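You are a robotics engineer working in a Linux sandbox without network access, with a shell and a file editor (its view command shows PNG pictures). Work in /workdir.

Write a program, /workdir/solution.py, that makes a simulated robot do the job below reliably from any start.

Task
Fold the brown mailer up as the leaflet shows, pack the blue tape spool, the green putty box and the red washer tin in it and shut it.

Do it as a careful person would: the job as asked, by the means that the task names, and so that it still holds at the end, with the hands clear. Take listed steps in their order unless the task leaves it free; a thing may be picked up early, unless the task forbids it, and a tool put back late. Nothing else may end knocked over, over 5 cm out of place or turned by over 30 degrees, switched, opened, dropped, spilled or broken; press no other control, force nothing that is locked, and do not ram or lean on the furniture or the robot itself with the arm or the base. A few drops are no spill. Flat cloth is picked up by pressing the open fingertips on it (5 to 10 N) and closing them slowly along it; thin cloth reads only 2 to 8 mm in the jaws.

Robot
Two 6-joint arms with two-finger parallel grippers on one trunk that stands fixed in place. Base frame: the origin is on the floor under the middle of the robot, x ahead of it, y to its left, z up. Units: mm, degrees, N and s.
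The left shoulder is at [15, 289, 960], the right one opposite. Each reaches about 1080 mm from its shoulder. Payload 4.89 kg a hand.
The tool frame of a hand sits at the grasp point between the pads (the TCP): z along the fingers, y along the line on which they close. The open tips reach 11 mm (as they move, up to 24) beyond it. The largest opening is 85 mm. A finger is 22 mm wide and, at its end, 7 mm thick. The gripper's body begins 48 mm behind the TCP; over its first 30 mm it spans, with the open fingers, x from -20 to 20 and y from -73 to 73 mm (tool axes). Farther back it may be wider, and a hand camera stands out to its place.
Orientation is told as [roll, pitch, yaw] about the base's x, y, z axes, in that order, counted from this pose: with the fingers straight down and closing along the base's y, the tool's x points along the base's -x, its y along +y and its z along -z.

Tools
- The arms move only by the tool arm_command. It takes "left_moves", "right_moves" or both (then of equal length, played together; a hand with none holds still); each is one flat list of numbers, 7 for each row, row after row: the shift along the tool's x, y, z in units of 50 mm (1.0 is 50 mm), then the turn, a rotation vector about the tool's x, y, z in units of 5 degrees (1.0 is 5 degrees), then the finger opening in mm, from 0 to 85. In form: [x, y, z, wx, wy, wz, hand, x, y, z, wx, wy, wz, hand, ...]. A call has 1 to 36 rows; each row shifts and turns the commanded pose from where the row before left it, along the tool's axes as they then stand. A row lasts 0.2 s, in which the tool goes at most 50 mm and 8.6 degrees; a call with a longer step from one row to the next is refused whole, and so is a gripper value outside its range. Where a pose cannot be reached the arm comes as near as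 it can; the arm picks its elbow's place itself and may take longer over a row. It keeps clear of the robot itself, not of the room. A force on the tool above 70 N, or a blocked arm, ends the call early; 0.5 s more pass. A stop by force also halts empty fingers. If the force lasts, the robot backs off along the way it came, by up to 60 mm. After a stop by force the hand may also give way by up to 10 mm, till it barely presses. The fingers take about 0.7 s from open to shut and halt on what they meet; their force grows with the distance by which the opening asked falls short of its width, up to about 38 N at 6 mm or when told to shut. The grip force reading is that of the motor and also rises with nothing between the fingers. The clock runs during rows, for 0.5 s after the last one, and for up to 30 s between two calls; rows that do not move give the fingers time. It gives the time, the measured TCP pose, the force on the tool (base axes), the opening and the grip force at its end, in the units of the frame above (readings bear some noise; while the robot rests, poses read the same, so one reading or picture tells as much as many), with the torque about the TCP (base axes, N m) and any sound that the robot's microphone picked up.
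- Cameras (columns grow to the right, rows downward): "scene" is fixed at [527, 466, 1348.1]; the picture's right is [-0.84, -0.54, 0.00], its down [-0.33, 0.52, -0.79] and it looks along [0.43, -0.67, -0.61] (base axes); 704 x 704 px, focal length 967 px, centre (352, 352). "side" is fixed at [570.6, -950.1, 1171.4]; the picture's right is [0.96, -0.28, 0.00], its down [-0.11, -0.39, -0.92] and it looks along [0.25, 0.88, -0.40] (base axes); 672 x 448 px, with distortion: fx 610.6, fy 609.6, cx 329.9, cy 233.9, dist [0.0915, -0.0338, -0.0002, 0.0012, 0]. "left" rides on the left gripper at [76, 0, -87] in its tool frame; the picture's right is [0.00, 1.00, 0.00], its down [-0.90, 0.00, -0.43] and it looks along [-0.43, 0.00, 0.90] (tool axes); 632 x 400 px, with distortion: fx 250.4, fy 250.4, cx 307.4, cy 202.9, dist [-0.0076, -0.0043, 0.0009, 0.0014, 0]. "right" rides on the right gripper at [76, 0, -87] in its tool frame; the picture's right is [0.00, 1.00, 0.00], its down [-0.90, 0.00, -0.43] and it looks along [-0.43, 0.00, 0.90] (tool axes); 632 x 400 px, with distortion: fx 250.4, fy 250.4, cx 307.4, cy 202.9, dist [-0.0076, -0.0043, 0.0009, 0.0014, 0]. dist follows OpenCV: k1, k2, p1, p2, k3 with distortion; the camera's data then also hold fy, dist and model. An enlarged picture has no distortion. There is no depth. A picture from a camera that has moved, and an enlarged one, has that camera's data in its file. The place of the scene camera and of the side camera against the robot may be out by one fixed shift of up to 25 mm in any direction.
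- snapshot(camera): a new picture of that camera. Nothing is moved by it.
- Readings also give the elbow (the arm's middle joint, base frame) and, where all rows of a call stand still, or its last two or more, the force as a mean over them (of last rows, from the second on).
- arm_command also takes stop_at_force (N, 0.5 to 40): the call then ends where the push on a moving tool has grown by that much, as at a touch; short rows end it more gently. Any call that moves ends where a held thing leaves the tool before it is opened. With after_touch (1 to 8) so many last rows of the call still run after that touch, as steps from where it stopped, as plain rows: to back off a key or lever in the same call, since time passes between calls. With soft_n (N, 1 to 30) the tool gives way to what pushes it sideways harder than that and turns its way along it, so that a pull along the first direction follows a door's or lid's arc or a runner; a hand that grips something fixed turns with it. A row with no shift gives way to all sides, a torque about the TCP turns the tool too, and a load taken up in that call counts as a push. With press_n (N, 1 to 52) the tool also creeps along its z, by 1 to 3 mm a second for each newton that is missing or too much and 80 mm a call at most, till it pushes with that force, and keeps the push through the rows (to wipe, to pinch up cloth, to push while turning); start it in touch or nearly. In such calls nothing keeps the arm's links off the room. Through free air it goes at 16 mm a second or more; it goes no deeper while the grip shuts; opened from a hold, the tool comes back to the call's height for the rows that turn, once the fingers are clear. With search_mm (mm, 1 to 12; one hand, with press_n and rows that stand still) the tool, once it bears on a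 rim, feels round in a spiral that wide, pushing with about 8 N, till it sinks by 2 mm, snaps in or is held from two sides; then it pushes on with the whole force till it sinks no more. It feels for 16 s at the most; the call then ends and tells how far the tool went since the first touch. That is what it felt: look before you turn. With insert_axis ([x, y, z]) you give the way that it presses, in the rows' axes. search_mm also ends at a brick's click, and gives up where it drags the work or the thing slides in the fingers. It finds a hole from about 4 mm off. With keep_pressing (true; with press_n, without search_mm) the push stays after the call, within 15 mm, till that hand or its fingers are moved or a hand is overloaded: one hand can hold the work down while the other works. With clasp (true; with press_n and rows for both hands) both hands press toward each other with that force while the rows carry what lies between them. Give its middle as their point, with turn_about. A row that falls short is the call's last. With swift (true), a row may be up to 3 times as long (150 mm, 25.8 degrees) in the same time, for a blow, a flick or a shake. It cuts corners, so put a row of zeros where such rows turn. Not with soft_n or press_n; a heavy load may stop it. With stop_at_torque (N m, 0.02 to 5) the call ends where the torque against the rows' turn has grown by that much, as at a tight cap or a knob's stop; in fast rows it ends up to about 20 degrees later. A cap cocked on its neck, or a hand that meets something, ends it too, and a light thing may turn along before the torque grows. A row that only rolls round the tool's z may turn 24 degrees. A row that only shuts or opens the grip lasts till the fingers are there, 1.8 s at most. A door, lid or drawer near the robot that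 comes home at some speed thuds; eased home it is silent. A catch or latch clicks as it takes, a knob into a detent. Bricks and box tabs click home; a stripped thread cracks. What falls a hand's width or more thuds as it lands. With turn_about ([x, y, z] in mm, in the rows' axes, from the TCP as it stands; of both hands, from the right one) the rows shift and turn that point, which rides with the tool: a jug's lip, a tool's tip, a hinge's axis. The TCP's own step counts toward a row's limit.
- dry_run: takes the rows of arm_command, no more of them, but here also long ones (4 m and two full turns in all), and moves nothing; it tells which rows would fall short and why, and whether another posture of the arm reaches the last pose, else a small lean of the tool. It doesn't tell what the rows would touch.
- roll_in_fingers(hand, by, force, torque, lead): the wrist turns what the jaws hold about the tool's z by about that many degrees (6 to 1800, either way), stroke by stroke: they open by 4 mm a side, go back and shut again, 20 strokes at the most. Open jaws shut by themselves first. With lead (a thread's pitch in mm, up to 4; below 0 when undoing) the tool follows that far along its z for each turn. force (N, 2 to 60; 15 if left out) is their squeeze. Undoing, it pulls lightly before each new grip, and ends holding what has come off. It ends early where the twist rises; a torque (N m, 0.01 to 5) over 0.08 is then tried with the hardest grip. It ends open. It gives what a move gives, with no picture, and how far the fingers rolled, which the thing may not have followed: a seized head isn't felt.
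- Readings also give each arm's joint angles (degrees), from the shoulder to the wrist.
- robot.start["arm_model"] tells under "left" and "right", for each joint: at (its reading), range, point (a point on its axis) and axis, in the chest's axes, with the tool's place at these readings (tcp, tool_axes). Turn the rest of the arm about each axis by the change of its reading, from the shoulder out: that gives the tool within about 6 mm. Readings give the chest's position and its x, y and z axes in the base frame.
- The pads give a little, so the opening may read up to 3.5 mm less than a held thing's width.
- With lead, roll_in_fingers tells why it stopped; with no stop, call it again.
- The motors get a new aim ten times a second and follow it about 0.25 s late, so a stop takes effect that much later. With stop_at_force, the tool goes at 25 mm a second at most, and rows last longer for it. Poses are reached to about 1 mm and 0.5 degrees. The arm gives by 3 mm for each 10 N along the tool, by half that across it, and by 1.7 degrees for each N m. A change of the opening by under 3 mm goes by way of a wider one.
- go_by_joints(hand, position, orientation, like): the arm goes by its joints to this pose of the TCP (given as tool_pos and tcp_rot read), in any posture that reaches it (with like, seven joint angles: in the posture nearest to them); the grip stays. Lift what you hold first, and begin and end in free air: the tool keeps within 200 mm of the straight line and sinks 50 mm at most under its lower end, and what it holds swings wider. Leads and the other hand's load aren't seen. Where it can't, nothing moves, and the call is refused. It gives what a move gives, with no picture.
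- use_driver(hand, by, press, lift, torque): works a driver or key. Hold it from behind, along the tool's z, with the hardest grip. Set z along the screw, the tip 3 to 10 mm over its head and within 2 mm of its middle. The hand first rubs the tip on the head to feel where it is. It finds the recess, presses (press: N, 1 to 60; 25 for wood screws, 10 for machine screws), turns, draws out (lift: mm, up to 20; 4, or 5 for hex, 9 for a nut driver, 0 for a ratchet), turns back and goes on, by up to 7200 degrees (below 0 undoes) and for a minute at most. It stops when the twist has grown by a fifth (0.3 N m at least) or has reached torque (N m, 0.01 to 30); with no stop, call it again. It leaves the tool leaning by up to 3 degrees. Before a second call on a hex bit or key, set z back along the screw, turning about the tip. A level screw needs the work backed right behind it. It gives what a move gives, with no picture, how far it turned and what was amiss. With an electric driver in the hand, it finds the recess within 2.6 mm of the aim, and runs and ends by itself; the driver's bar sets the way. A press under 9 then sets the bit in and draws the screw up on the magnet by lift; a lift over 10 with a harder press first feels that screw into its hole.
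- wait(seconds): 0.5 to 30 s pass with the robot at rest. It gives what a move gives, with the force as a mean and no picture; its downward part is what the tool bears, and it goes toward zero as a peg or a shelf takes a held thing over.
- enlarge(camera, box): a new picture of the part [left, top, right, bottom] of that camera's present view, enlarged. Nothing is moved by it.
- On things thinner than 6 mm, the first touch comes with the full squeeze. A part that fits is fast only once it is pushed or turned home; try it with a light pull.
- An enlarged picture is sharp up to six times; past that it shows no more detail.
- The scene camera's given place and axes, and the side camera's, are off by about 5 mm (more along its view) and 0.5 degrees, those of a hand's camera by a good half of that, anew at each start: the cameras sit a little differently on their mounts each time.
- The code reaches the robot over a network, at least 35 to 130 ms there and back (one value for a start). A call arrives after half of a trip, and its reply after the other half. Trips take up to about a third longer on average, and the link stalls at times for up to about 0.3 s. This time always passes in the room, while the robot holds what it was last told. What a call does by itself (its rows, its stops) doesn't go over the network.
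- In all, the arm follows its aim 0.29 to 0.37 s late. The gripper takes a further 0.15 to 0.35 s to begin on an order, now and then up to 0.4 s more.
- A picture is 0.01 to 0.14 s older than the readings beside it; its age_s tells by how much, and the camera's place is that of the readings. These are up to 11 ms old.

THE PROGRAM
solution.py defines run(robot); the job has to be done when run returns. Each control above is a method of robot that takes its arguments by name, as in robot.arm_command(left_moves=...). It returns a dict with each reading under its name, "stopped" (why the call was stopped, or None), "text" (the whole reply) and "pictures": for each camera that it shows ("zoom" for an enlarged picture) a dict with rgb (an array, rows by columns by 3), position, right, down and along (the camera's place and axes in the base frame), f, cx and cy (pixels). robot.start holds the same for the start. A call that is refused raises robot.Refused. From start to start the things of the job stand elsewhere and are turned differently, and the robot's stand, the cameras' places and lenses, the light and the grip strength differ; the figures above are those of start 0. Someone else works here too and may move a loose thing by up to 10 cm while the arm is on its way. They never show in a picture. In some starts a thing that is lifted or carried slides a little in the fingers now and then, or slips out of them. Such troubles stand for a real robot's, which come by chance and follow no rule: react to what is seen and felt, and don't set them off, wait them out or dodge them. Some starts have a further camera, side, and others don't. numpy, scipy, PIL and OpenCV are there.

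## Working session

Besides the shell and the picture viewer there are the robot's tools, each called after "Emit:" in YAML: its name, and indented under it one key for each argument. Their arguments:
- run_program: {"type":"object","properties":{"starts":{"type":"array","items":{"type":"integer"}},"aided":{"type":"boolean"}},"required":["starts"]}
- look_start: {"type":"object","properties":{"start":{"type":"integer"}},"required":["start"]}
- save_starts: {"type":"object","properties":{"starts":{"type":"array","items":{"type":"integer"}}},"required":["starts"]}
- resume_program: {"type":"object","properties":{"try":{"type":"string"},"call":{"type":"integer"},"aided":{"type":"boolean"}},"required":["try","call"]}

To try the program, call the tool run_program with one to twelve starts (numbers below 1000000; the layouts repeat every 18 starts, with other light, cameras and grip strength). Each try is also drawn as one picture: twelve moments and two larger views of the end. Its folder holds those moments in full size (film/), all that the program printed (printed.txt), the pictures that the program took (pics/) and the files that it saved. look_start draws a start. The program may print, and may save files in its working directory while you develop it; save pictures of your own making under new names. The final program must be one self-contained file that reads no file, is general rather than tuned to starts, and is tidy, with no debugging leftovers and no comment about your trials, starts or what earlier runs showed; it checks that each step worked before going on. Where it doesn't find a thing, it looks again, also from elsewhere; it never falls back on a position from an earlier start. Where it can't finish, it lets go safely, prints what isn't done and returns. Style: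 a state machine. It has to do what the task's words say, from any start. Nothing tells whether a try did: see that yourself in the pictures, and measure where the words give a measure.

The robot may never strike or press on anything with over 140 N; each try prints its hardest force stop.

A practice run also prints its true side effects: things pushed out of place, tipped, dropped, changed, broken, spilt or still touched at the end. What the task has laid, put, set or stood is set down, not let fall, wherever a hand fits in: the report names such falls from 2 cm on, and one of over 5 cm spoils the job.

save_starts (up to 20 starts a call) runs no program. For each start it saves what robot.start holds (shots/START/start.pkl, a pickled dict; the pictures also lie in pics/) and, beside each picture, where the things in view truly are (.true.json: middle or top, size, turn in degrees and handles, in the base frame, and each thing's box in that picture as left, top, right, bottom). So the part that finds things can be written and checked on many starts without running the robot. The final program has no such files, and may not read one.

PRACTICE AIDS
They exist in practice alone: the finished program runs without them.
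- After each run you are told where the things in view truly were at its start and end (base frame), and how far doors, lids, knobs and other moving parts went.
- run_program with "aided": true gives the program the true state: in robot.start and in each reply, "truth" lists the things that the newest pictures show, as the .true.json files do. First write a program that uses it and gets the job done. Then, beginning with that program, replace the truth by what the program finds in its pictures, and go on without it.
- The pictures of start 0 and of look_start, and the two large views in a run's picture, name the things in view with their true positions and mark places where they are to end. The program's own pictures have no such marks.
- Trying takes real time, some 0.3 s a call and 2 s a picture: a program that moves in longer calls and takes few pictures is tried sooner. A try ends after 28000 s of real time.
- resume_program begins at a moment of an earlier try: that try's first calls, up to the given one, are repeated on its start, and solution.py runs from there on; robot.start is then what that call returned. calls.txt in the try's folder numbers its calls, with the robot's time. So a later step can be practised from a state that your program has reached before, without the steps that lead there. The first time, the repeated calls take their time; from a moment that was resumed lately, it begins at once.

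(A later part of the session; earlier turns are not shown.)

```bash
cd /workdir && cat src/5_job.py
```

```text
# ---------------------------------------------------------------- the job

ARM_BASE = {side: vec(60, side * 420, 0) for side in HAND}
USUAL_TABLE = 720
PLACE = {"x": 3, "y": 3, "yaw": 1.5}
DRAG_SPOTS = [vec(x, side * y, THICKNESS) for x, y in ((25, 160), (170, 50), (-55, 30)) for side in HAND]
FOLLOWING = 0.68
VISITS = {"survey": 8, "place_blank": 25, "pack": 20, "tidy": 9, "pick": 16, "put_in": 9, "recover": 8}


class Job:
    """Each state method does one step, checks it and names the next state."""

    def __init__(self, robot):
        self.robot = robot
        self.arms = Arms(robot)
        self.model = flat_model(USUAL_TABLE)
        self.white = {}
        self.edge = None
        self.places = {}
        self.waiting = []
        self.strays = []
        self.nudges = Counter()
        self.carrier = None
        self.holder = None
        self.failed = None

    # ---- moving and looking

    @property
    def frame(self):
        return mailer_frame(self.model)

    def move(self, ways, **options):
        """Like Arms.move, with poses in the mailer's frame."""
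        return self.arms.move({side: [self.frame * pose for pose in way] for side, way in ways.items()}, **options)

    def go(self, side, *poses, **options):
        return self.move({side: poses}, **options)

    def view(self, side):
        picture = self.robot.snapshot(camera=HAND[side])["pictures"][HAND[side]]
        view = View(picture, side, self.model, self.white.get(side))
        self.white[side] = view.white
        return view

    def look_from(self, poses):
        """Takes a picture from each of the poses {side: pose}, given in the base frame."""
        self.arms.move({side: [pose] for side, pose in poses.items()}, exact=False)
        for side in poses:
            if np.linalg.norm(self.arms.aim[side].p - self.arms.measured(side).p) > 2.5:
                self.arms.settle(side)
        return [self.view(side) for side in poses]

    def refit(self, views, spread, least=0.4):
        model, agreement = fit_mailer(views, self.model, spread)
        if agreement >= least:
            self.model = model
        return agreement >= least

    def inspect(self, *sides, angles=()):
        """Finds the mailer anew from the lookouts, along with the fold angles that are in doubt."""
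        spread = {**PLACE, **dict(angles)}
        views = self.look_from({side: self.frame * lookout(side) for side in sides})
        if self.refit(views, spread):
            return
        views += self.look_from({side: self.frame * lookout(side).shift(-50, side * 50, 30) for side in sides})
        if not self.refit(views, {**spread, "x": 40, "y": 40, "yaw": 10}):
            raise Trouble("the mailer is not seen where it should be")

    def parked(self, side):
        return looking(vec(470, self.model["y"] + side * 420, self.model["table"] + 370))

    def pinch(self, side, pose, opening=30, distance=70):
        if distance:
            self.go(side, pose.back(distance).jaws(opening))
            self.arms.settle(side)
        self.go(side, pose.jaws(opening), pose, pose)
        if not 1 < self.arms.width(side) < 14:
            raise Trouble("the card is not between the fingers")

    def release(self, side, opening=30, distance=70):
        pose = self.arms.aim[side].jaws(opening)
        self.arms.move({side: [pose, pose, pose, pose.back(distance)]})

    def press(self, poses, force, above=60, below=15):
        """Lowers fingertips until they bear on something near the poses {side: pose}; tells how much higher that was."""
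        self.arms.move({side: [pose.shift(z=above), pose.shift(z=above), pose.shift(z=10)] for side, pose in poses.items()})
        heights = []
        for side, pose in poses.items():
            if not self.arms.move({side: [pose.shift(z=-below)]}, step=3, touch=3):
                raise Trouble("the fingertips met nothing")
            heights.append(self.arms.measured(side).p[2] - pose.p[2])
        self.arms.move({side: [self.arms.aim[side].shift(z=-0.3 * force)] for side in poses})
        return min(heights)

    def let_go(self):
        """Sets down what is carried, lets go of the card and takes both hands up."""
        for side in HAND:
            self.arms.settle(side)
        if self.carrier:
            self.put_aside()
        self.holder = None
        for side in HAND:
            pose = self.arms.aim[side].jaws(np.clip(self.arms.width(side) + 10, 24, 85))
            way = [pose] * 3 + [pose.back(90)]
            if pose.R[2, 2] > -0.3 and pose.R[0, 2] > 0.7:
                way = [pose] + [self.frame * step for step in way_to_floor_hold()[::-1]]
            if pose.p[2] < self.model["table"] + 235:
                self.arms.move({side: way}, exact=False)
                self.arms.move({side: [self.arms.aim[side].shift(z=60)]}, exact=False)

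    def recover(self):
        """Lets go, sees how the mailer stands now and takes up the step that failed."""
        self.let_go()
        if self.failed in ("take_floor", "back_wall", "front_wall"):
            self.model["front"] = 0
            self.inspect(LEFT, RIGHT, angles={"front": 20, "back": 35, "lid": 3})
            if self.model["back"] > 78 and self.model["front"] > 30:
                return "slide_back"
            return "place_blank"
        if self.failed in ("slide_back", "right_ears", "left_ears", "left_wall"):
            self.model["front"] = 65
            self.inspect(LEFT, RIGHT, angles={"front": 15, "back": 5, "lid": 2})
        return {"pick": "pack", "put_in": "pack", "calibrate": "survey"}.get(self.failed, self.failed)

    def give_up(self, state):
        try:
            self.let_go()
        except (Trouble, self.robot.Refused) as trouble:
            print(f"The hands could not be taken clear: {trouble}")
        packed = [thing.name for thing in THINGS if self.inside(thing)]
        print(f"Not done: the step '{state}' and all after it, so the mailer is not shut. Packed: {packed or 'nothing'}.")

    # ---- finding the blank and bringing it to the table's edge

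    def survey(self):
        views = []
        for x, y in ((700, 0), (640, -90), (760, 90)):
            height = self.model["table"] + 400
            views += self.look_from({LEFT: looking(vec(x - 20, y + 130, height), pitch=16),
                                     RIGHT: looking(vec(x + 20, y - 260, height), pitch=16)})
            self.model = search_blank(views, self.model)
            if self.refit(views, {"x": 8, "y": 8, "yaw": 3}, least=0.3):
                self.note_things(views)
                return "feel_edge" if self.edge is None else "place_blank"
        raise Trouble("the flat mailer is not to be seen")

    def note_things(self, views):
        for thing in THINGS:
            found = [sighting for view in views for sighting in sightings(view, thing, self.model)]
            if found:
                self.places[thing.name] = min(found, key=lambda sighting: sighting.misfit)

    def feel_edge(self):
        """Touches the table's front edge with a fingertip, beside the blank."""
        for distance in (230, 330):
            start = tips_at(vec(self.model["x"] - distance, self.model["y"] + 300, self.model["table"] - 14), DOWN)
            self.arms.move({LEFT: [start.shift(z=150), start.shift(z=35)]})
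            if not self.arms.move({LEFT: [start]}, step=4, touch=4):
                break
        else:
            raise Trouble("the table reaches too far toward the robot")
        if not self.arms.move({LEFT: [start.shift(x=distance)]}, step=2.5, touch=4):
            raise Trouble("the table's edge is not felt")
        self.edge = self.arms.measured(LEFT).p[0] + 11
        here = self.arms.aim[LEFT]
        self.arms.move({LEFT: [here.shift(x=-25), here.shift(x=-25, z=200)]})
        return "place_blank"

    def place_blank(self):
        """Slides and turns the blank, under a fingertip of each hand, a stretch toward the table's edge."""
        yaw, start = wrap(self.model["yaw"]), self.frame.p
        goal = vec(self.edge + (OVERHANG if abs(yaw) < 35 else 90), -205 + 0.55 * (self.edge - 515), start[2])
        shift = goal - start
        if abs(shift[0]) < 4 and abs(shift[1]) < 12 and abs(yaw) < 2:
            return "calibrate" if self.model["back"] < 10 else "take_floor"
        share = min(1 / FOLLOWING, 140 / (np.linalg.norm(shift) + 3.5 * abs(yaw)))

        def track(spot, twist):
            points = [Frame(start + part * shift, turn(Z, yaw + part * twist)).point(spot) for part in np.linspace(0, share, 4)]
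            return [tips_at(np.maximum(point, (self.edge + 15, -np.inf, 0)), DOWN) for point in points]

        spots = {}
        for side in sorted(HAND, key=lambda side: -side * start[1]):
            usable = [spot for spot in DRAG_SPOTS if self.frame.point(spot)[0] > self.edge + 25
                      and (spot[0] < 54 or self.model["back"] < 10)
                      and all(np.linalg.norm(spot - other) > 200 for other in spots.values())
                      and all(np.linalg.norm((pose.p - ARM_BASE[side])[:2]) < 905 for pose in track(spot, -yaw))]
            if usable:
                spots[side] = max(usable, key=lambda spot: side * self.frame.point(spot)[1])
        if not spots:
            raise Trouble("the blank is out of reach")
        twist = -yaw * (len(spots) - 1)
        ways = {side: track(spot, 1.2 * twist) for side, spot in spots.items()}
        self.model["table"] += self.press({side: way[0] for side, way in ways.items()}, 8)
        self.arms.move({side: [pose.shift(z=self.arms.aim[side].p[2] - pose.p[2]) for pose in way]
                        for side, way in ways.items()}, step=8)
        self.arms.move({side: [self.arms.aim[side].shift(z=60)] for side in ways})
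        x, y, _ = start + FOLLOWING * share * shift
        self.model.update(x=x, y=y, yaw=yaw + FOLLOWING * share * twist)
        views = self.look_from({side: lookout(side).shift(*self.frame.p) for side in HAND})
        return "place_blank" if self.refit(views, {"x": 15, "y": 15, "yaw": 6}, least=0.3) else "survey"

    def calibrate(self):
        """Sees the blank from several sides, which shows how the cameras sit on the hands."""
        views = []
        for side in HAND:
            self.arms.move({-side: [self.parked(-side)]}, exact=False)
            for yaw, height in ((-55, 320), (0, 250), (55, 320), (0, 350)):
                views += self.look_from({side: self.frame * looking(vec(10, side * 80, height), yaw)})
        self.note_things(views)
        mounts = {("mount", side, i): 3 if i < 3 else 0.3 for side in HAND for i in range(6)}
        model, _ = fit_mailer(views, self.model, {"x": 8, "y": 8, "yaw": 3})
        self.model, agreement = fine_fit(views, model, model, {"x": 8, "y": 8, "yaw": 3, **mounts})
        if agreement < 0.5:
            return "survey"
        self.move({side: [lookout(side)] for side in HAND})
        return "take_floor" if self.overhangs() else "place_blank"

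    def overhangs(self):
        return abs(self.model["x"] - self.edge - OVERHANG) < 7 and abs(wrap(self.model["yaw"])) < 3

    # ---- folding

    def take_floor(self):
        """The left hand pinches the overhanging front wall and, beyond its crease, the floor."""
        self.go(LEFT, *way_to_floor_hold(), *[floor_hold(18).jaws(30)] * 3)
        self.arms.settle(LEFT)
        self.go(LEFT, floor_hold().jaws(30), touch=4)
        self.pinch(LEFT, floor_hold(), distance=0)
        pinched = self.frame.p
        self.inspect(RIGHT)
        if np.linalg.norm(self.frame.p - pinched) > 8:
            raise Trouble("the blank has been moved")
        self.model.update(x=pinched[0], y=pinched[1])
        return "back_wall"

    def back_wall(self):
        """The right hand gets under the lid and pushes the back wall far over, so that it stays upright."""
        self.move({LEFT: [tipped(1) * floor_hold()]}, step=10)
        self.go(RIGHT, *[tipped(1) * pose for pose in (
            back_push(45).shift(y=-170), back_push(-8).shift(y=-90), back_push(-8))])
        for start, end in ((-8, 30), (30, 60), (60, 90), (90, 165)):
            angles = sweep(start, end, 5)
            tilts = [tipped(np.interp(angle, [30, 90], [1, 0])) for angle in angles]
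            self.move({LEFT: [tilt * floor_hold() for tilt in tilts],
                       RIGHT: [tilt * back_push(angle) for tilt, angle in zip(tilts, angles)]})
            if self.arms.width(LEFT) > 7.5:
                raise Trouble("the floor has twisted out of the left hand's pinch")
        self.arms.wait(10)
        self.go(RIGHT, *map(back_push, sweep(165, 70, 10)), back_push(70).shift(y=-140))
        self.model.update(back=88, x=self.edge + 34, yaw=0)
        self.go(LEFT, floor_hold())
        self.inspect(RIGHT, angles={"back": 8, "lid": 4, "flap": 3})
        if not 78 < self.model["back"] < 100:
            raise Trouble("the back wall does not stand")
        return "front_wall"

    def hand_over(self, side):
        if self.holder:
            self.release(self.holder, 24)
        self.holder = side

    def hold_front(self, side):
        """Has this hand hold the front wall upright, taking it over from the other hand if that has it."""
        if self.holder == side:
            return
        if not self.holder:
            self.go(side, front_hold(side, 90, 140).jaws(24))
        self.pinch(side, front_hold(side, self.model["front"]), 24, 80)
        self.go(side, front_hold(side, UPRIGHT))
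        self.model["front"] = UPRIGHT
        self.hand_over(side)

    def front_wall(self):
        """The left hand shifts its pinch to the front wall's edge and raises it."""
        self.release(LEFT, 24, 0)
        self.pinch(LEFT, front_hold(LEFT, 0), 24, 0)
        self.go(LEFT, *[front_hold(LEFT, angle) for angle in sweep(0, UPRIGHT)])
        self.holder = LEFT
        self.model["front"] = UPRIGHT
        return "slide_back"

    def slide_back(self):
        """Slides the mailer onto the table by its front wall, and keeps hold."""
        self.hold_front(LEFT)
        self.model.update(x=max(690, self.edge + 80), y=-165, yaw=0)
        self.go(LEFT, front_hold(LEFT, UPRIGHT), step=10)
        return "right_ears"

    def fold_tab(self, side, end, crease, roll, farthest, seconds):
        def push(angle):
            return tab_push(side, end, crease, roll, angle)

        behind = push(0).shift(x=end * 22)
        self.go(side, behind.back(120), behind, *map(push, sweep(0, farthest)), push(farthest), push(farthest))
        self.arms.wait(seconds)
        self.go(side, *map(push, sweep(farthest, 60, 15)), push(60).back(80))

    def fold_ears(self, side):
        self.hold_front(-side)
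        self.inspect(side, angles={"back": 4, "lid": 2})
        self.fold_tab(side, -1, vec(-54, side * 90, 20), 25, 152, 5)
        self.fold_tab(side, 1, vec(54, side * 90, 15), 45, 156, 5)
        ears = [("front ear", side), ("back ear", side)]
        self.model.update(dict.fromkeys(ears, 88))
< truncated lines 308-341 >
...    self.model.update({(name, side): 90 for name in ("outer", "rim", "inner", "front ear", "back ear")})
        self.inspect(side, angles={"back": 2, "lid": 2})

    def left_wall(self):
        self.hold_front(RIGHT)
        R = turn(Z, -10) @ rolled(LEFT, 55)
        self.go(LEFT, *[tips_at(vec(x, y, 110), R) for x, y in ((20, 190), (110, 190), (110, 80))])
        self.go(LEFT, tips_at(vec(52, 80, 110), R), tips_at(vec(80, 80, 110), R), step=6)
        self.go(LEFT, tips_at(vec(90, 190, 110), R))
        self.roll_wall(LEFT, front_hold(RIGHT, UPRIGHT))
        return "right_wall"

    def right_wall(self):
        self.pinch(LEFT, wall_hold(LEFT), 30, 80)
        self.hand_over(LEFT)
        self.inspect(RIGHT, angles={"back": 2, "lid": 2, "front": 3})
        self.roll_wall(RIGHT, wall_hold(LEFT))
        self.hand_over(None)
        return "pack"

    # ---- packing

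    def inspect_box(self, *sides, angles=()):
        """Like inspect, once the side walls keep the front and back walls nearly upright."""
        self.model.update(front=86, back=87)
        self.inspect(*sides, angles={"front": 0.7, "back": 0.7, "lid": 2, **dict(angles)})

    def inside(self, thing):
        if thing.name not in self.places:
            return False
        x, y, _ = self.frame.local(self.places[thing.name].p)
        return abs(x) < 50 and abs(y) < 85

    def look_inside(self):
        self.inspect_box(LEFT, RIGHT)
        views = self.look_from({RIGHT: self.frame * looking(vec(-30, 0, 340), pitch=12)})
        self.go(RIGHT, lookout(RIGHT))
        for thing in filter(self.inside, THINGS):
            del self.places[thing.name]
        self.note_things(views)

    def find(self, thing):
        """Looks where the thing was last seen, and then all over the table."""
        spots = [vec(900, 100, 0), vec(900, -380, 0), vec(720, 120, 0), vec(720, -400, 0), vec(980, -60, 0),
                 vec(980, -260, 0), vec(900, 280, 0)]
        last = self.places.pop(thing.name, None)
        for spot in ([last.p] if last else []) + spots:
            side = self.side_of(spot)
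            ray = (spot - ARM_BASE[side]) * vec(1, 1, 0)
            eye = ARM_BASE[side] + unit(ray) * min(np.linalg.norm(ray) - 90, 730) + (self.model["table"] + 345) * Z
            views = self.look_from({side: looking(eye, bearing(ray), 0), -side: self.frame * lookout(-side).shift(y=-side * 80)})
            self.note_things(views)
            if thing.name in self.places:
                return self.places[thing.name]
        raise Trouble(f"the {thing.name} is not to be seen")

    def side_of(self, point):
        return LEFT if self.frame.local(point)[1] > 0 else RIGHT

    def is_free(self, pose, thing):
        """Whether a hand there keeps off the box and the other things."""
        balls = [((0, y, 0), 14) for y in (-pose.w / 2 - 4, pose.w / 2 + 4)] + HAND_BALLS
        centres = Frame(pose.p, pose.R).point(np.array([centre for centre, _ in balls], float))
        radii = vec(*(radius for _, radius in balls))
        local = self.frame.local(centres)
        gaps = [np.linalg.norm(local - np.clip(local, *block), axis=1) - radii for block in BOX_BLOCKS]
        for name, seen in self.places.items():
            if name != thing.name:
                spine = turn(Z, seen.yaw) @ X * (seen.size[0] - seen.size[1]) / 2
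                gaps += [np.linalg.norm(centres - seen.p - end * spine - 18 * Z, axis=1) - radii - seen.size[1] / 2
                         for end in (-1, 0, 1)]
        return np.min(gaps) > 0

    def choose(self, thing, poses_for):
        """The first hand and pose, of those that poses_for(side, heading) offers, that is free and in reach."""
        place = self.places[thing.name].p
        for side in (self.side_of(place), -self.side_of(place)):
            for pose in poses_for(bearing(place - ARM_BASE[side])):
                way = [pose.back(110), pose]
                if all(self.is_free(step, thing) for step in way) and self.arms.reaches(side, way + [pose.shift(z=30)]):
                    return side, pose
        return None, None

    def close_look(self, side, thing, pose):
        """Looks at the thing from just before it, and moves the pose along with it; None if it is gone."""
        before = self.places[thing.name]
        self.arms.move({side: [pose.back(110).jaws(85), pose.back(50).jaws(85)]})
        self.arms.settle(side)
        for seen in sightings(self.view(side), thing, self.model):
            twist = wrap(seen.yaw - before.yaw, 180) * (seen.size[0] != seen.size[1])
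            if np.linalg.norm(seen.p - before.p) < 20 and abs(twist) < 20 and seen.size == before.size:
                self.places[thing.name] = seen
                return Frame(seen.p, turn(Z, twist)) * pose.shift(*-before.p)
        self.arms.move({side: [pose.back(110).jaws(85), pose.back(230).jaws(85)]})
        return None

    def draw_near(self, thing):
        """Slides a thing that cannot be gripped where it lies toward the arm, under a fingertip."""
        seen = self.places[thing.name]
        side, pose = self.choose(thing, lambda heading: [
            pad_corner_at(seen.p + seen.size[2] * Z, lean, heading + swing)
            for lean in (20, 32, 42) for swing in (0, -35, 35, -70, 70)])
        if side is None:
            raise Trouble(f"the {thing.name} is out of reach")
        pose = self.close_look(side, thing, pose)
        if pose is None:
            return
        ray = (seen.p - ARM_BASE[side]) * vec(1, 1, 0)
        goal = self.frame.local(seen.p - unit(ray) * max(np.linalg.norm(ray) - 860, 40))
        goal[1] = side * max(side * goal[1], 170 if goal[0] > 150 else 215)
        shift = (self.frame.point(goal) - seen.p) * vec(1, 1, 0)
        self.press({side: pose}, 6, above=25)
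        there = self.arms.aim[side].shift(*shift)
        self.arms.move({side: [there]}, step=10)
        self.arms.move({side: [there.shift(z=60), there.shift(z=230).jaws(85)]}, exact=False)
        self.places[thing.name] = seen._replace(p=seen.p + shift)

    def pack(self):
        self.look_inside()
        self.waiting = [thing for thing in THINGS if not self.inside(thing)]
        self.strays = [thing for thing in THINGS if self.inside(thing) and self.in_the_way(thing) and self.nudges[thing.name] < 3]
        return "tidy" if self.strays else "pick" if self.waiting else "wings"

    def in_the_way(self, thing):
        """Whether a packed thing lies where the flap or the wings come down, or where another thing is to go."""
        seen = self.places[thing.name]
        length, width, _ = seen.size
        x, y, _ = self.frame.local(seen.p)
        spine = turn(Z, seen.yaw - self.model["yaw"]) @ X * (length - width) / 2
        if x - abs(spine[0]) - width / 2 < -45 or abs(y) + abs(spine[1]) + width / 2 > 79:
            return True
        return bool(self.waiting) and np.hypot(x - thing.slot[0], y - thing.slot[1] - thing.aside) > 12

    def tidy(self):
        """Slides a packed thing toward its place, under a fingertip."""
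        thing = self.strays[0]
        self.nudges[thing.name] += 1
        seen = self.places[thing.name]
        top = self.frame.local(seen.p) + (THICKNESS + seen.size[2]) * Z
        shift = vec(thing.slot[0], thing.slot[1] + thing.aside, top[2]) - top
        finger = pad_corner_at(np.clip(top, (-26, -62, 0), (30, 62, 60)), LEAN, 0)
        self.go(RIGHT, finger.shift(-40, 0, 150))
        self.press({RIGHT: self.frame * finger.shift(z=12)}, 5, above=50, below=22)
        self.arms.move({RIGHT: [self.arms.aim[RIGHT].shift(*self.frame.R @ shift)]}, step=5)
        self.arms.move({RIGHT: [self.arms.aim[RIGHT].shift(z=70), self.arms.aim[RIGHT].shift(x=-40, z=200)]})
        return "pack"

    def pick(self):
        thing = self.waiting[0]
        seen = self.find(thing)
        if self.inside(thing):
            return "pack"

        def grips(heading):
            if seen.size[0] == seen.size[1]:
                yaws = [heading + swing for swing in (0, -30, 30, -60, 60, -90, 90)]
            else:
                yaws = sorted((heading + wrap(seen.yaw + flip - heading) for flip in (0, 180)), key=lambda yaw: abs(yaw - heading))
            return [grip_at(seen.p, seen.size, yaw, 14) for yaw in yaws if abs(yaw - heading) < 115]

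        side, pose = self.choose(thing, grips)
        if side is None:
            self.draw_near(thing)
            return "pick"
        pose = self.close_look(side, thing, pose)
        if pose is None:
            return "pick"
        self.arms.move({side: [pose.back(35)] * 3})
        if not self.arms.move({side: [pose]}, step=5, touch=6):
            self.arms.move({side: [pose.jaws(0)] * 3 + [pose.jaws(0).shift(z=28)]}, step=10)
        if abs(self.arms.width(side) - seen.size[1]) > 5:
            self.arms.move({side: [pose.shift(z=28).jaws(85), pose.back(230).jaws(85)]}, exact=False)
            return "pick"
        self.carrier = side
        return "put_in"

    def put_aside(self):
        """Sets the carried thing down on the table beside the box."""
        side, self.carrier = self.carrier, None
        x, y, z = self.frame.local(self.arms.aim[side].p)
        if abs(y) < 170 and x < 100:
            self.go(side, *[Pose(vec(x, to, 90), leaning(LEAN), 0) for to in (y, side * 200)])
        self.arms.move({side: [self.arms.aim[side].shift(z=-100)]}, step=5, touch=4, exact=False)
        seen = self.places[self.waiting[0].name]
        self.places[self.waiting[0].name] = seen._replace(p=self.arms.aim[side].p)

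    def put_in(self):
        """Carries the thing low round the lid, over the side wall, and sets it on the box's floor."""
        thing, side = self.waiting[0], self.carrier
        size = self.places[thing.name].size
        slot = grip_at(vec(*thing.slot, THICKNESS), size, 0, 0).jaws(0)
        x, y, z = self.frame.local(self.arms.aim[side].p)
        beside = slot._replace(p=vec(slot.p[0], side * 215, z))
        above = slot.shift(z=70)
        for way in ([beside._replace(p=vec(x, side * max(side * y, 215), z)), beside],
                    [above._replace(p=vec(above.p[0], side * 175, above.p[2])), above]):
            self.go(side, *way, step=20)
            if self.arms.width(side) < size[1] - 6:
                self.places[thing.name] = self.places[thing.name]._replace(p=self.arms.aim[side].p)
                self.carrier = None
                self.arms.move({side: [self.arms.aim[side].shift(z=190).jaws(85)]}, exact=False)
                return "pack"
        self.arms.settle(side)
        if not self.go(side, slot.shift(z=25), step=5, touch=3):
            self.go(side, slot.shift(z=-5), step=2, touch=3)
        height = self.frame.local(self.arms.measured(side).p)[2] - slot.p[2]
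        if height > 19:
            raise Trouble(f"the {thing.name} does not go down into the box")
        self.carrier = None
        there = self.arms.aim[side].jaws(size[1] + 7)
        self.arms.move({side: [there, there, there, there.shift(z=size[2] + 8)]}, step=15)
        if thing.aside and height < 6:
            behind = tips_at(vec(*thing.slot, THICKNESS + 8), leaning(LEAN)).shift(y=-np.sign(thing.aside) * (size[1] / 2 + 19))
            self.go(side, *[behind.shift(z=25)] * 4)
            if not self.go(side, behind, step=4, touch=3):
                self.go(side, behind.shift(y=thing.aside + np.sign(thing.aside) * 7), step=4)
                self.go(side, behind.shift(y=thing.aside))
        there = self.arms.aim[side]
        self.arms.move({side: [there.shift(z=70), there.shift(x=-40, z=200)]})
        del self.places[thing.name]
        return "pack"

    # ---- shutting

    def wings(self):
        """Folds each lid wing forward while the other hand steadies the lid by its flap."""
        for side in HAND:
            self.inspect_box(side, -side)
            self.go(-side, flap_hold(-side, 0).back(110).jaws(40))
            self.pinch(-side, flap_hold(-side, 0), 40)
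            self.fold_tab(side, 1, vec(56, side * 82.4, 118), 45, 153, 6)
            self.release(-side, 40, 110)
            self.model["wing", side] = 90
        wings = [("wing", side) for side in HAND]
        self.inspect_box(LEFT, RIGHT, angles=dict.fromkeys(wings, 6))
        if min(self.model[wing] for wing in wings) < 75:
            raise Trouble("a lid wing does not stay folded")
        return "flap"

    def flap(self):
        """The left hand holds the box from now on; the right one creases the tuck flap."""
        self.go(LEFT, tips_at(vec(-30, 120, 240), DOWN, 30), corner_hold(LEFT).shift(-20, 0, 90).jaws(30))
        self.pinch(LEFT, corner_hold(LEFT), 30, 50)

        def hold(angle):
            return flap_hold(RIGHT, angle, 40, 0)

        self.go(RIGHT, hold(0).shift(0, -60, 90).jaws(40))
        self.pinch(RIGHT, hold(0), 40)
        self.go(RIGHT, *map(hold, sweep(0, 92)))
        self.arms.wait(5)
        self.go(RIGHT, *map(hold, sweep(92, 52)))
        self.release(RIGHT, 30, 50)
        self.model["flap"] = 51
        self.arms.move({RIGHT: [self.arms.aim[RIGHT].shift(z=40).jaws(85)]})
        return "shut"

    def shut(self):
        """Tips the lid forward, squeezes the flap in under it, steers it behind the front wall and presses."""
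        def push(lid):
            return lid_push(lid, np.interp(lid, [0, 30], [14, 22]), 0, 85)

        self.go(RIGHT, push(-12).shift(z=70))
        self.arms.settle(RIGHT)
        self.go(RIGHT, *map(push, sweep(-12, 30, 5)), *[lid_push(32, 22, tilt, 85) for tilt in sweep(0, -36, 6)])
        self.go(RIGHT, *[lid_push(32, 22, -36, opening) for opening in (75, 65, 56, 56)], step=4)
        self.go(RIGHT, *[lid_and_flap(32, flap, 56) for flap in sweep(50, 90, 5)])
        self.go(RIGHT, *[lid_and_flap(32, 114, 43)] * 3, step=3)
        self.release(LEFT, 24, 90)
        for lid in (40, 50, 58, 63, 68):
            self.go(RIGHT, lid_and_flap(lid - 5, 114, 43), lid_and_flap(lid, 114, 43), step=5)
        self.go(RIGHT, lid_push(69, 38, 28, 56), lid_push(70, 38, 0, 56), step=3)
        self.go(RIGHT, *[lid_push(lid, 38, 0, 56) for lid in (78, 86, 92)], step=4)
        self.arms.wait(8)
        self.arms.move({RIGHT: [self.arms.aim[RIGHT].shift(z=90)]})
        self.model.update(lid=90, flap=88)
        self.inspect_box(LEFT, RIGHT, angles={"lid": 6})
        if self.model["lid"] < 82:
            raise Trouble("the lid does not stay shut")
        return "done"


def run(robot):
    job = Job(robot)
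    state, visits = "survey", Counter()
    while state != "done":
        visits[state] += 1
        if visits[state] > VISITS.get(state, 3):
            return job.give_up(job.failed if state == "recover" else state)
        try:
            state = getattr(job, state)()
        except (Trouble, robot.Refused) as trouble:
            print(f"{state}: {trouble}")
            if state != "recover":
                job.failed = state
            state = "recover"
    print("The mailer is folded, packed and shut.")
```

```bash
cd /workdir && sed -n 306,343p src/5_job.py; cat src/3_arms.py src/4_poses.py
```

```text
        ears = [("front ear", side), ("back ear", side)]
        self.model.update(dict.fromkeys(ears, 88))
        self.inspect(side, angles={"back": 3, "lid": 2, **dict.fromkeys(ears, 12)})
        if min(self.model[ear] for ear in ears) < 65:
            raise Trouble("an ear still sticks out")

    def right_ears(self):
        self.fold_ears(RIGHT)
        return "left_ears"

    def left_ears(self):
        self.fold_ears(LEFT)
        return "left_wall"

    def roll_wall(self, side, hold):
        """Raises a side wall, rolls its inner half over the ears and presses the tabs home."""
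        self.go(side, wall_tip(side, 250, 100, 50), wall_tip(side, 250, 16, 50))
        self.go(-side, *[hinged(-side * 93.4 * Y, X, side * angle) * hold for angle in (3, 6, 9, 11)])
        self.go(side, wall_tip(side, 195, 16, 50))
        self.move({-side: [hold], side: [wall_tip(side, 197, 20, 50)]}, step=8)
        self.go(side, *[outer_push(side, angle) for angle in sweep(15, 90)])
        self.go(side, *[inner_push(side, angle) for angle in (0, 0, 0, *sweep(0, 120))])
        clicks = self.arms.clicks
        for depth in (53, 51, 49):
            for pose in inner_squeeze(side):
                self.go(side, pose, step=5)
            self.arms.wait(1)
            self.go(side, *[wall_tip(side, 75, z, 0, 30) for z in (18, 18, 75)], *[wall_tip(side, 87.5, 75, 0)] * 2)
            self.go(side, wall_tip(side, 87.5, depth, 0), step=5)
            self.go(side, wall_tip(side, 87.5, 80, 0))
            if self.arms.clicks > clicks:
                break
            self.go(side, *[wall_tip(side, 54, 100, 10, 50)] * 3, inner_push(side, 120))
        else:
            raise Trouble("the side wall's tabs do not click")
        self.model.update({(name, side): 90 for name in ("outer", "rim", "inner", "front ear", "back ear")})
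        self.inspect(side, angles={"back": 2, "lid": 2})

# ---------------------------------------------------------------- the arms

def between(a, b, share):
    twist = Rotation.from_matrix(a.R.T @ b.R).as_rotvec(degrees=True)
    return Pose(a.p + share * (b.p - a.p), a.R @ turn(twist, share), a.w + share * (b.w - a.w))


def row(a, b):
    twist = Rotation.from_matrix(a.R.T @ b.R).as_rotvec(degrees=True)
    return [*(a.R.T @ (b.p - a.p) / 50), *(twist / 5), np.clip(b.w, 0, 85)]


def row_arguments(chains):
    return {HAND[side] + "_moves": [float(x) for a, b in zip(chain, chain[1:]) for x in row(a, b)]
            for side, chain in chains.items()}


class Arms:
    """Leads the hands through poses given in the base frame."""

    def __init__(self, robot):
        self.robot = robot
        self.reply = robot.start
        self.clicks = 0
        self.aim = {side: self.measured(side) for side in HAND}

    def reading(self, side, name):
        return np.array(self.reply[f"{HAND[side]}_{name}"], float)

    def width(self, side):
        return float(self.reading(side, "width"))

    def measured(self, side):
        R = Rotation.from_euler("xyz", self.reading(side, "tcp_rot"), degrees=True).as_matrix() @ DOWN
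        return Pose(self.reading(side, "tool_pos"), R, self.width(side))

    def settle(self, side):
        """Counts further moves from where the free hand really is."""
        self.aim[side] = self.aim[side]._replace(p=self.measured(side).p)

    def note(self, reply):
        self.reply = reply
        self.clicks += sum(line.count("click") for line in reply["text"].splitlines() if "heard" in line)

    def wait(self, seconds):
        self.note(self.robot.wait(seconds=seconds))

    def reaches(self, side, poses):
        return "short by" not in self.robot.dry_run(**row_arguments({side: [self.aim[side], *poses]}))["text"]

    def steps(self, ways, step):
        """Cuts the ways of one or both hands into rows that keep time with each other."""
        now = {side: self.aim[side] for side in ways}
        rows = []
        for i in range(max(map(len, ways.values()))):
            goal = {side: way[min(i, len(way) - 1)] for side, way in ways.items()}
            legs = [np.array(row(now[side], goal[side])) for side in ways]
            count = int(max(max(np.linalg.norm(leg[:3]) * 50 / step, np.linalg.norm(leg[3:6]) * 5 / 8) for leg in legs)) + 1
            rows += [{side: between(now[side], goal[side], (k + 1) / count) for side in ways} for k in range(count)]
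            now = goal
        return rows

    def move(self, ways, step=40, touch=None, exact=True):
        """Runs the ways {side: poses}. With touch (N) it ends at a contact and tells whether there was one."""
        rows = self.steps(ways, step)
        options = {"stop_at_force": touch} if touch else {}
        while rows:
            chains = {side: [self.aim[side]] + [poses[side] for poses in rows[:36]] for side in ways}
            self.note(self.robot.arm_command(**row_arguments(chains), **options))
            why = self.reply["stopped"]
            if why:
                number = re.search(r"row (\d+)", why)
                last = min(int(number.group(1)) if number else 36, len(rows), 36)
                for side, chain in chains.items():
                    self.stopped_in(side, chain[last - 1], chain[last], "row's line" in why)
                if "left the tool" in why:
                    rows = self.steps({side: [poses[side] for poses in rows[last - 1:]] for side in ways}, 49)
                    continue
                if touch and "force" in why:
                    return True
                raise Trouble(f"an arm was stopped: {why}")
            self.aim.update({side: chain[-1] for side, chain in chains.items()})
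            if "short by" in self.reply["text"]:
                for side in ways:
                    if np.linalg.norm(row(self.aim[side], self.measured(side))[:6]) > 0.25:
                        self.aim[side] = self.measured(side).jaws(self.aim[side].w)
                if exact:
                    raise Trouble("a pose is out of reach")
            rows = rows[36:]
        return False

    def stopped_in(self, side, start, end, on_line):
        here = self.measured(side).jaws(end.w)
        way = end.p - start.p
        if on_line and np.linalg.norm(way) > 1e-6:
            here = end._replace(p=start.p + way * (way @ (here.p - start.p)) / (way @ way))
        self.aim[side] = here


# ---------------------------------------------------------------- hand poses in the mailer's frame

CAMERA = vec(76, 0, -87)
LID_HINGE = vec(56, 0, 58.8)
LID_LENGTH = 105
OVERHANG = 29
UPRIGHT = 89.5
LEAN = 18
HAND_BALLS = [((0, -50, -80), 28), ((0, 50, -80), 28), ((82, 0, -100), 24), ((0, 0, -120), 56), ((0, 0, -240), 75)]
BOX_BLOCKS = [(vec(-60, -97, 0), vec(60, 97, 62)), (vec(50, -133, 60), vec(68, 133, 218))]


def looking(eye, yaw=0, pitch=10):
    R = turn(Z, yaw) @ turn(Y, pitch) @ DOWN
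    return Pose(eye - R @ CAMERA, R, 85)


def lookout(side):
    return looking(vec(-70, side * 215, 340))


def rolled(side, roll):
    """Fingers down, the wrist leaning out to its own side."""
    return turn(X, -side * roll) @ DOWN


def leaning(lean, yaw=0):
    """Fingers down, the wrist leaning back toward the robot."""
    return turn(Z, yaw) @ turn(Y, -lean) @ DOWN


def front_hold(side, angle, radius=50, offset=45, lean=25):
    """Pinches the front wall from its free edge, at a radius from its crease."""
    flat = Pose(vec(-54 - radius, side * offset, 1.5), axes(vec(cos(lean), -side * sin(lean), 0), side * Y), 0)
    return hinged(vec(-54, 0, 1.5), Y, angle) * flat


def floor_hold(radius=9):
    """Pinches the front wall so deep that the left fingertips reach the floor panel."""
    return front_hold(LEFT, 0, radius, 35, 0)


def way_to_floor_hold():
    """Takes the front wall between wide jaws while the wrist is still high, where the trunk leaves it room."""
    return [Pose(vec(x, 35, z), turn(Y, pitch) @ floor_hold().R, 85) for x, z, pitch in (
        (-125, 150, 90), (-112, 55, 48), (-106, 1.5, 42), (-73, 1.5, 36), (-72, 1.5, 0))]


def tipped(share):
    """Raises the blank's far right corner while its near left corner stays on the table."""
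    pivot = vec(-OVERHANG, 217, 0)
    return hinged(pivot, X, -12 * share) * hinged(pivot, Y, -8 * share)


def back_push(angle):
    """The right fingertips behind the back wall and lid when these stand at an angle."""
    def at(*values):
        return np.interp(angle, [0, 45, 90, 130, 155, 180], values)

    heading = at(0, 5, 35, 45, 45, 45)
    R = turn(Y, -np.clip(angle, 0, 90)) @ axes(vec(-sin(heading), cos(heading), at(0, 0.15, 0.15, 0.05, 0, 0)), Z)
    behind = vec(54 + at(140, 125, 85, 50, 44, 44), -at(80, 80, 80, 50, 30, 30), 1.5 - at(13, 13, 13, 13, 9, 6.5))
    return tips_at(hinged(vec(54, 0, 1.5), -Y, angle).point(behind), R)


def tab_push(side, end, crease, roll, angle):
    """Fingertips behind an ear or a wing that turns about an upright crease; end is -1 at the front."""
    gap = np.interp(angle, [0, 60, 90, 120, 150], [13, 14, 9, 13, 13])
    return tips_at(crease + turn(Z, side * end * angle) @ vec(end * gap, side * 35, 0), rolled(side, roll))


def wall_tip(side, y, z, roll, opening=0):
    """The tip of the inner finger at a point of the box's middle cross-section."""
    R = rolled(side, roll)
    return tips_at(vec(0, side * y, z) + side * opening / 2 * R[:, 1], R, opening)


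def outer_push(side, angle):
    radius = np.interp(angle, [45, 90], [105, 95])
    return wall_tip(side, 93.4 + radius * cos(angle) + 9 * sin(angle), 1.5 + radius * sin(angle) - 9 * cos(angle),
                    np.interp(angle, [15, 90], [50, 30]))


def inner_push(side, angle):
    return wall_tip(side, 92 - 38 * sin(angle) + 9 * cos(angle), 59.5 + 38 * cos(angle) + np.interp(angle, [0, 70], [0, 4]),
                    np.interp(angle, [60, 120], [30, 15]), 46)


def inner_squeeze(side):
    """Closes the inner wall against the outer one, rising a little so that its tabs clear the floor."""
    return [wall_tip(side, *values) for values in (
        (58, 32, 8, 40), (62, 24, 0, 36), (68, 18, 0, 30), (72, 16, 0, 26),
        (77, 17, 0, 21), (81, 19, 0, 16), (85, 20, 0, 11), (87, 20, 0, 6))]


def wall_hold(side):
    return tips_at(vec(0, side * 90, 25), DOWN)


def corner_hold(side):
    """Pinches a finished side wall from the front, out of the lid's way."""
    return tips_at(vec(-17, side * 90, 44), leaning(40))


def grip_at(foot, size, yaw, spare):
    """Open jaws round a thing that stands on the point foot, the fingertips clear of the ground."""
    tips = foot + turn(Z, yaw) @ vec(2, 0, size[2] - 9)
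    return tips_at(tips, leaning(LEAN, yaw), size[1]).jaws(size[1] + spare)


def pad_corner_at(point, lean, yaw):
    """Shut fingers whose lowest corner is just beyond a point."""
    R = leaning(lean, yaw)
    return tips_at(point + turn(Z, yaw) @ (3 * X) - 11 * R[:, 0], R)


def flap_hold(side, angle, offset=15, lean=25):
    crease = LID_HINGE + LID_LENGTH * Z
    upright = Pose(crease + vec(0, side * offset, 36), axes(vec(0, -side * sin(lean), -cos(lean)), side * Y), 0)
    return hinged(crease, -Y, angle) * upright


def on_lid(lid, distance):
    """A point on the lid's outer face, at a distance from the flap's crease."""
    return hinged(LID_HINGE, -Y, lid).point(LID_HINGE + vec(1.5, -20, LID_LENGTH - distance))


def lid_push(lid, distance, tilt, opening):
    """The right hand with its far finger on the lid and its near finger out over the flap."""
    across = vec(cos(tilt), 0, sin(tilt))
    return tips_at(on_lid(lid, distance) - across * opening / 2, axes(vec(sin(tilt), 0, -cos(tilt)), -Y), opening)


def lid_and_flap(lid, flap, opening):
    """The right hand astride the flap's crease, one fingertip on the lid and one on the flap."""
    crease = LID_HINGE + LID_LENGTH * vec(-sin(lid), -20 / LID_LENGTH, cos(lid))
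    on_flap = crease + turn(Y, -lid - flap) @ vec(1.5, 0, 35)
    distance = brentq(lambda d: np.linalg.norm(on_lid(lid, d) - on_flap) - opening, 5, 90)
    span = on_lid(lid, distance) - on_flap
    return lid_push(lid, distance, np.degrees(np.arctan2(span[2], span[0])), opening)
```

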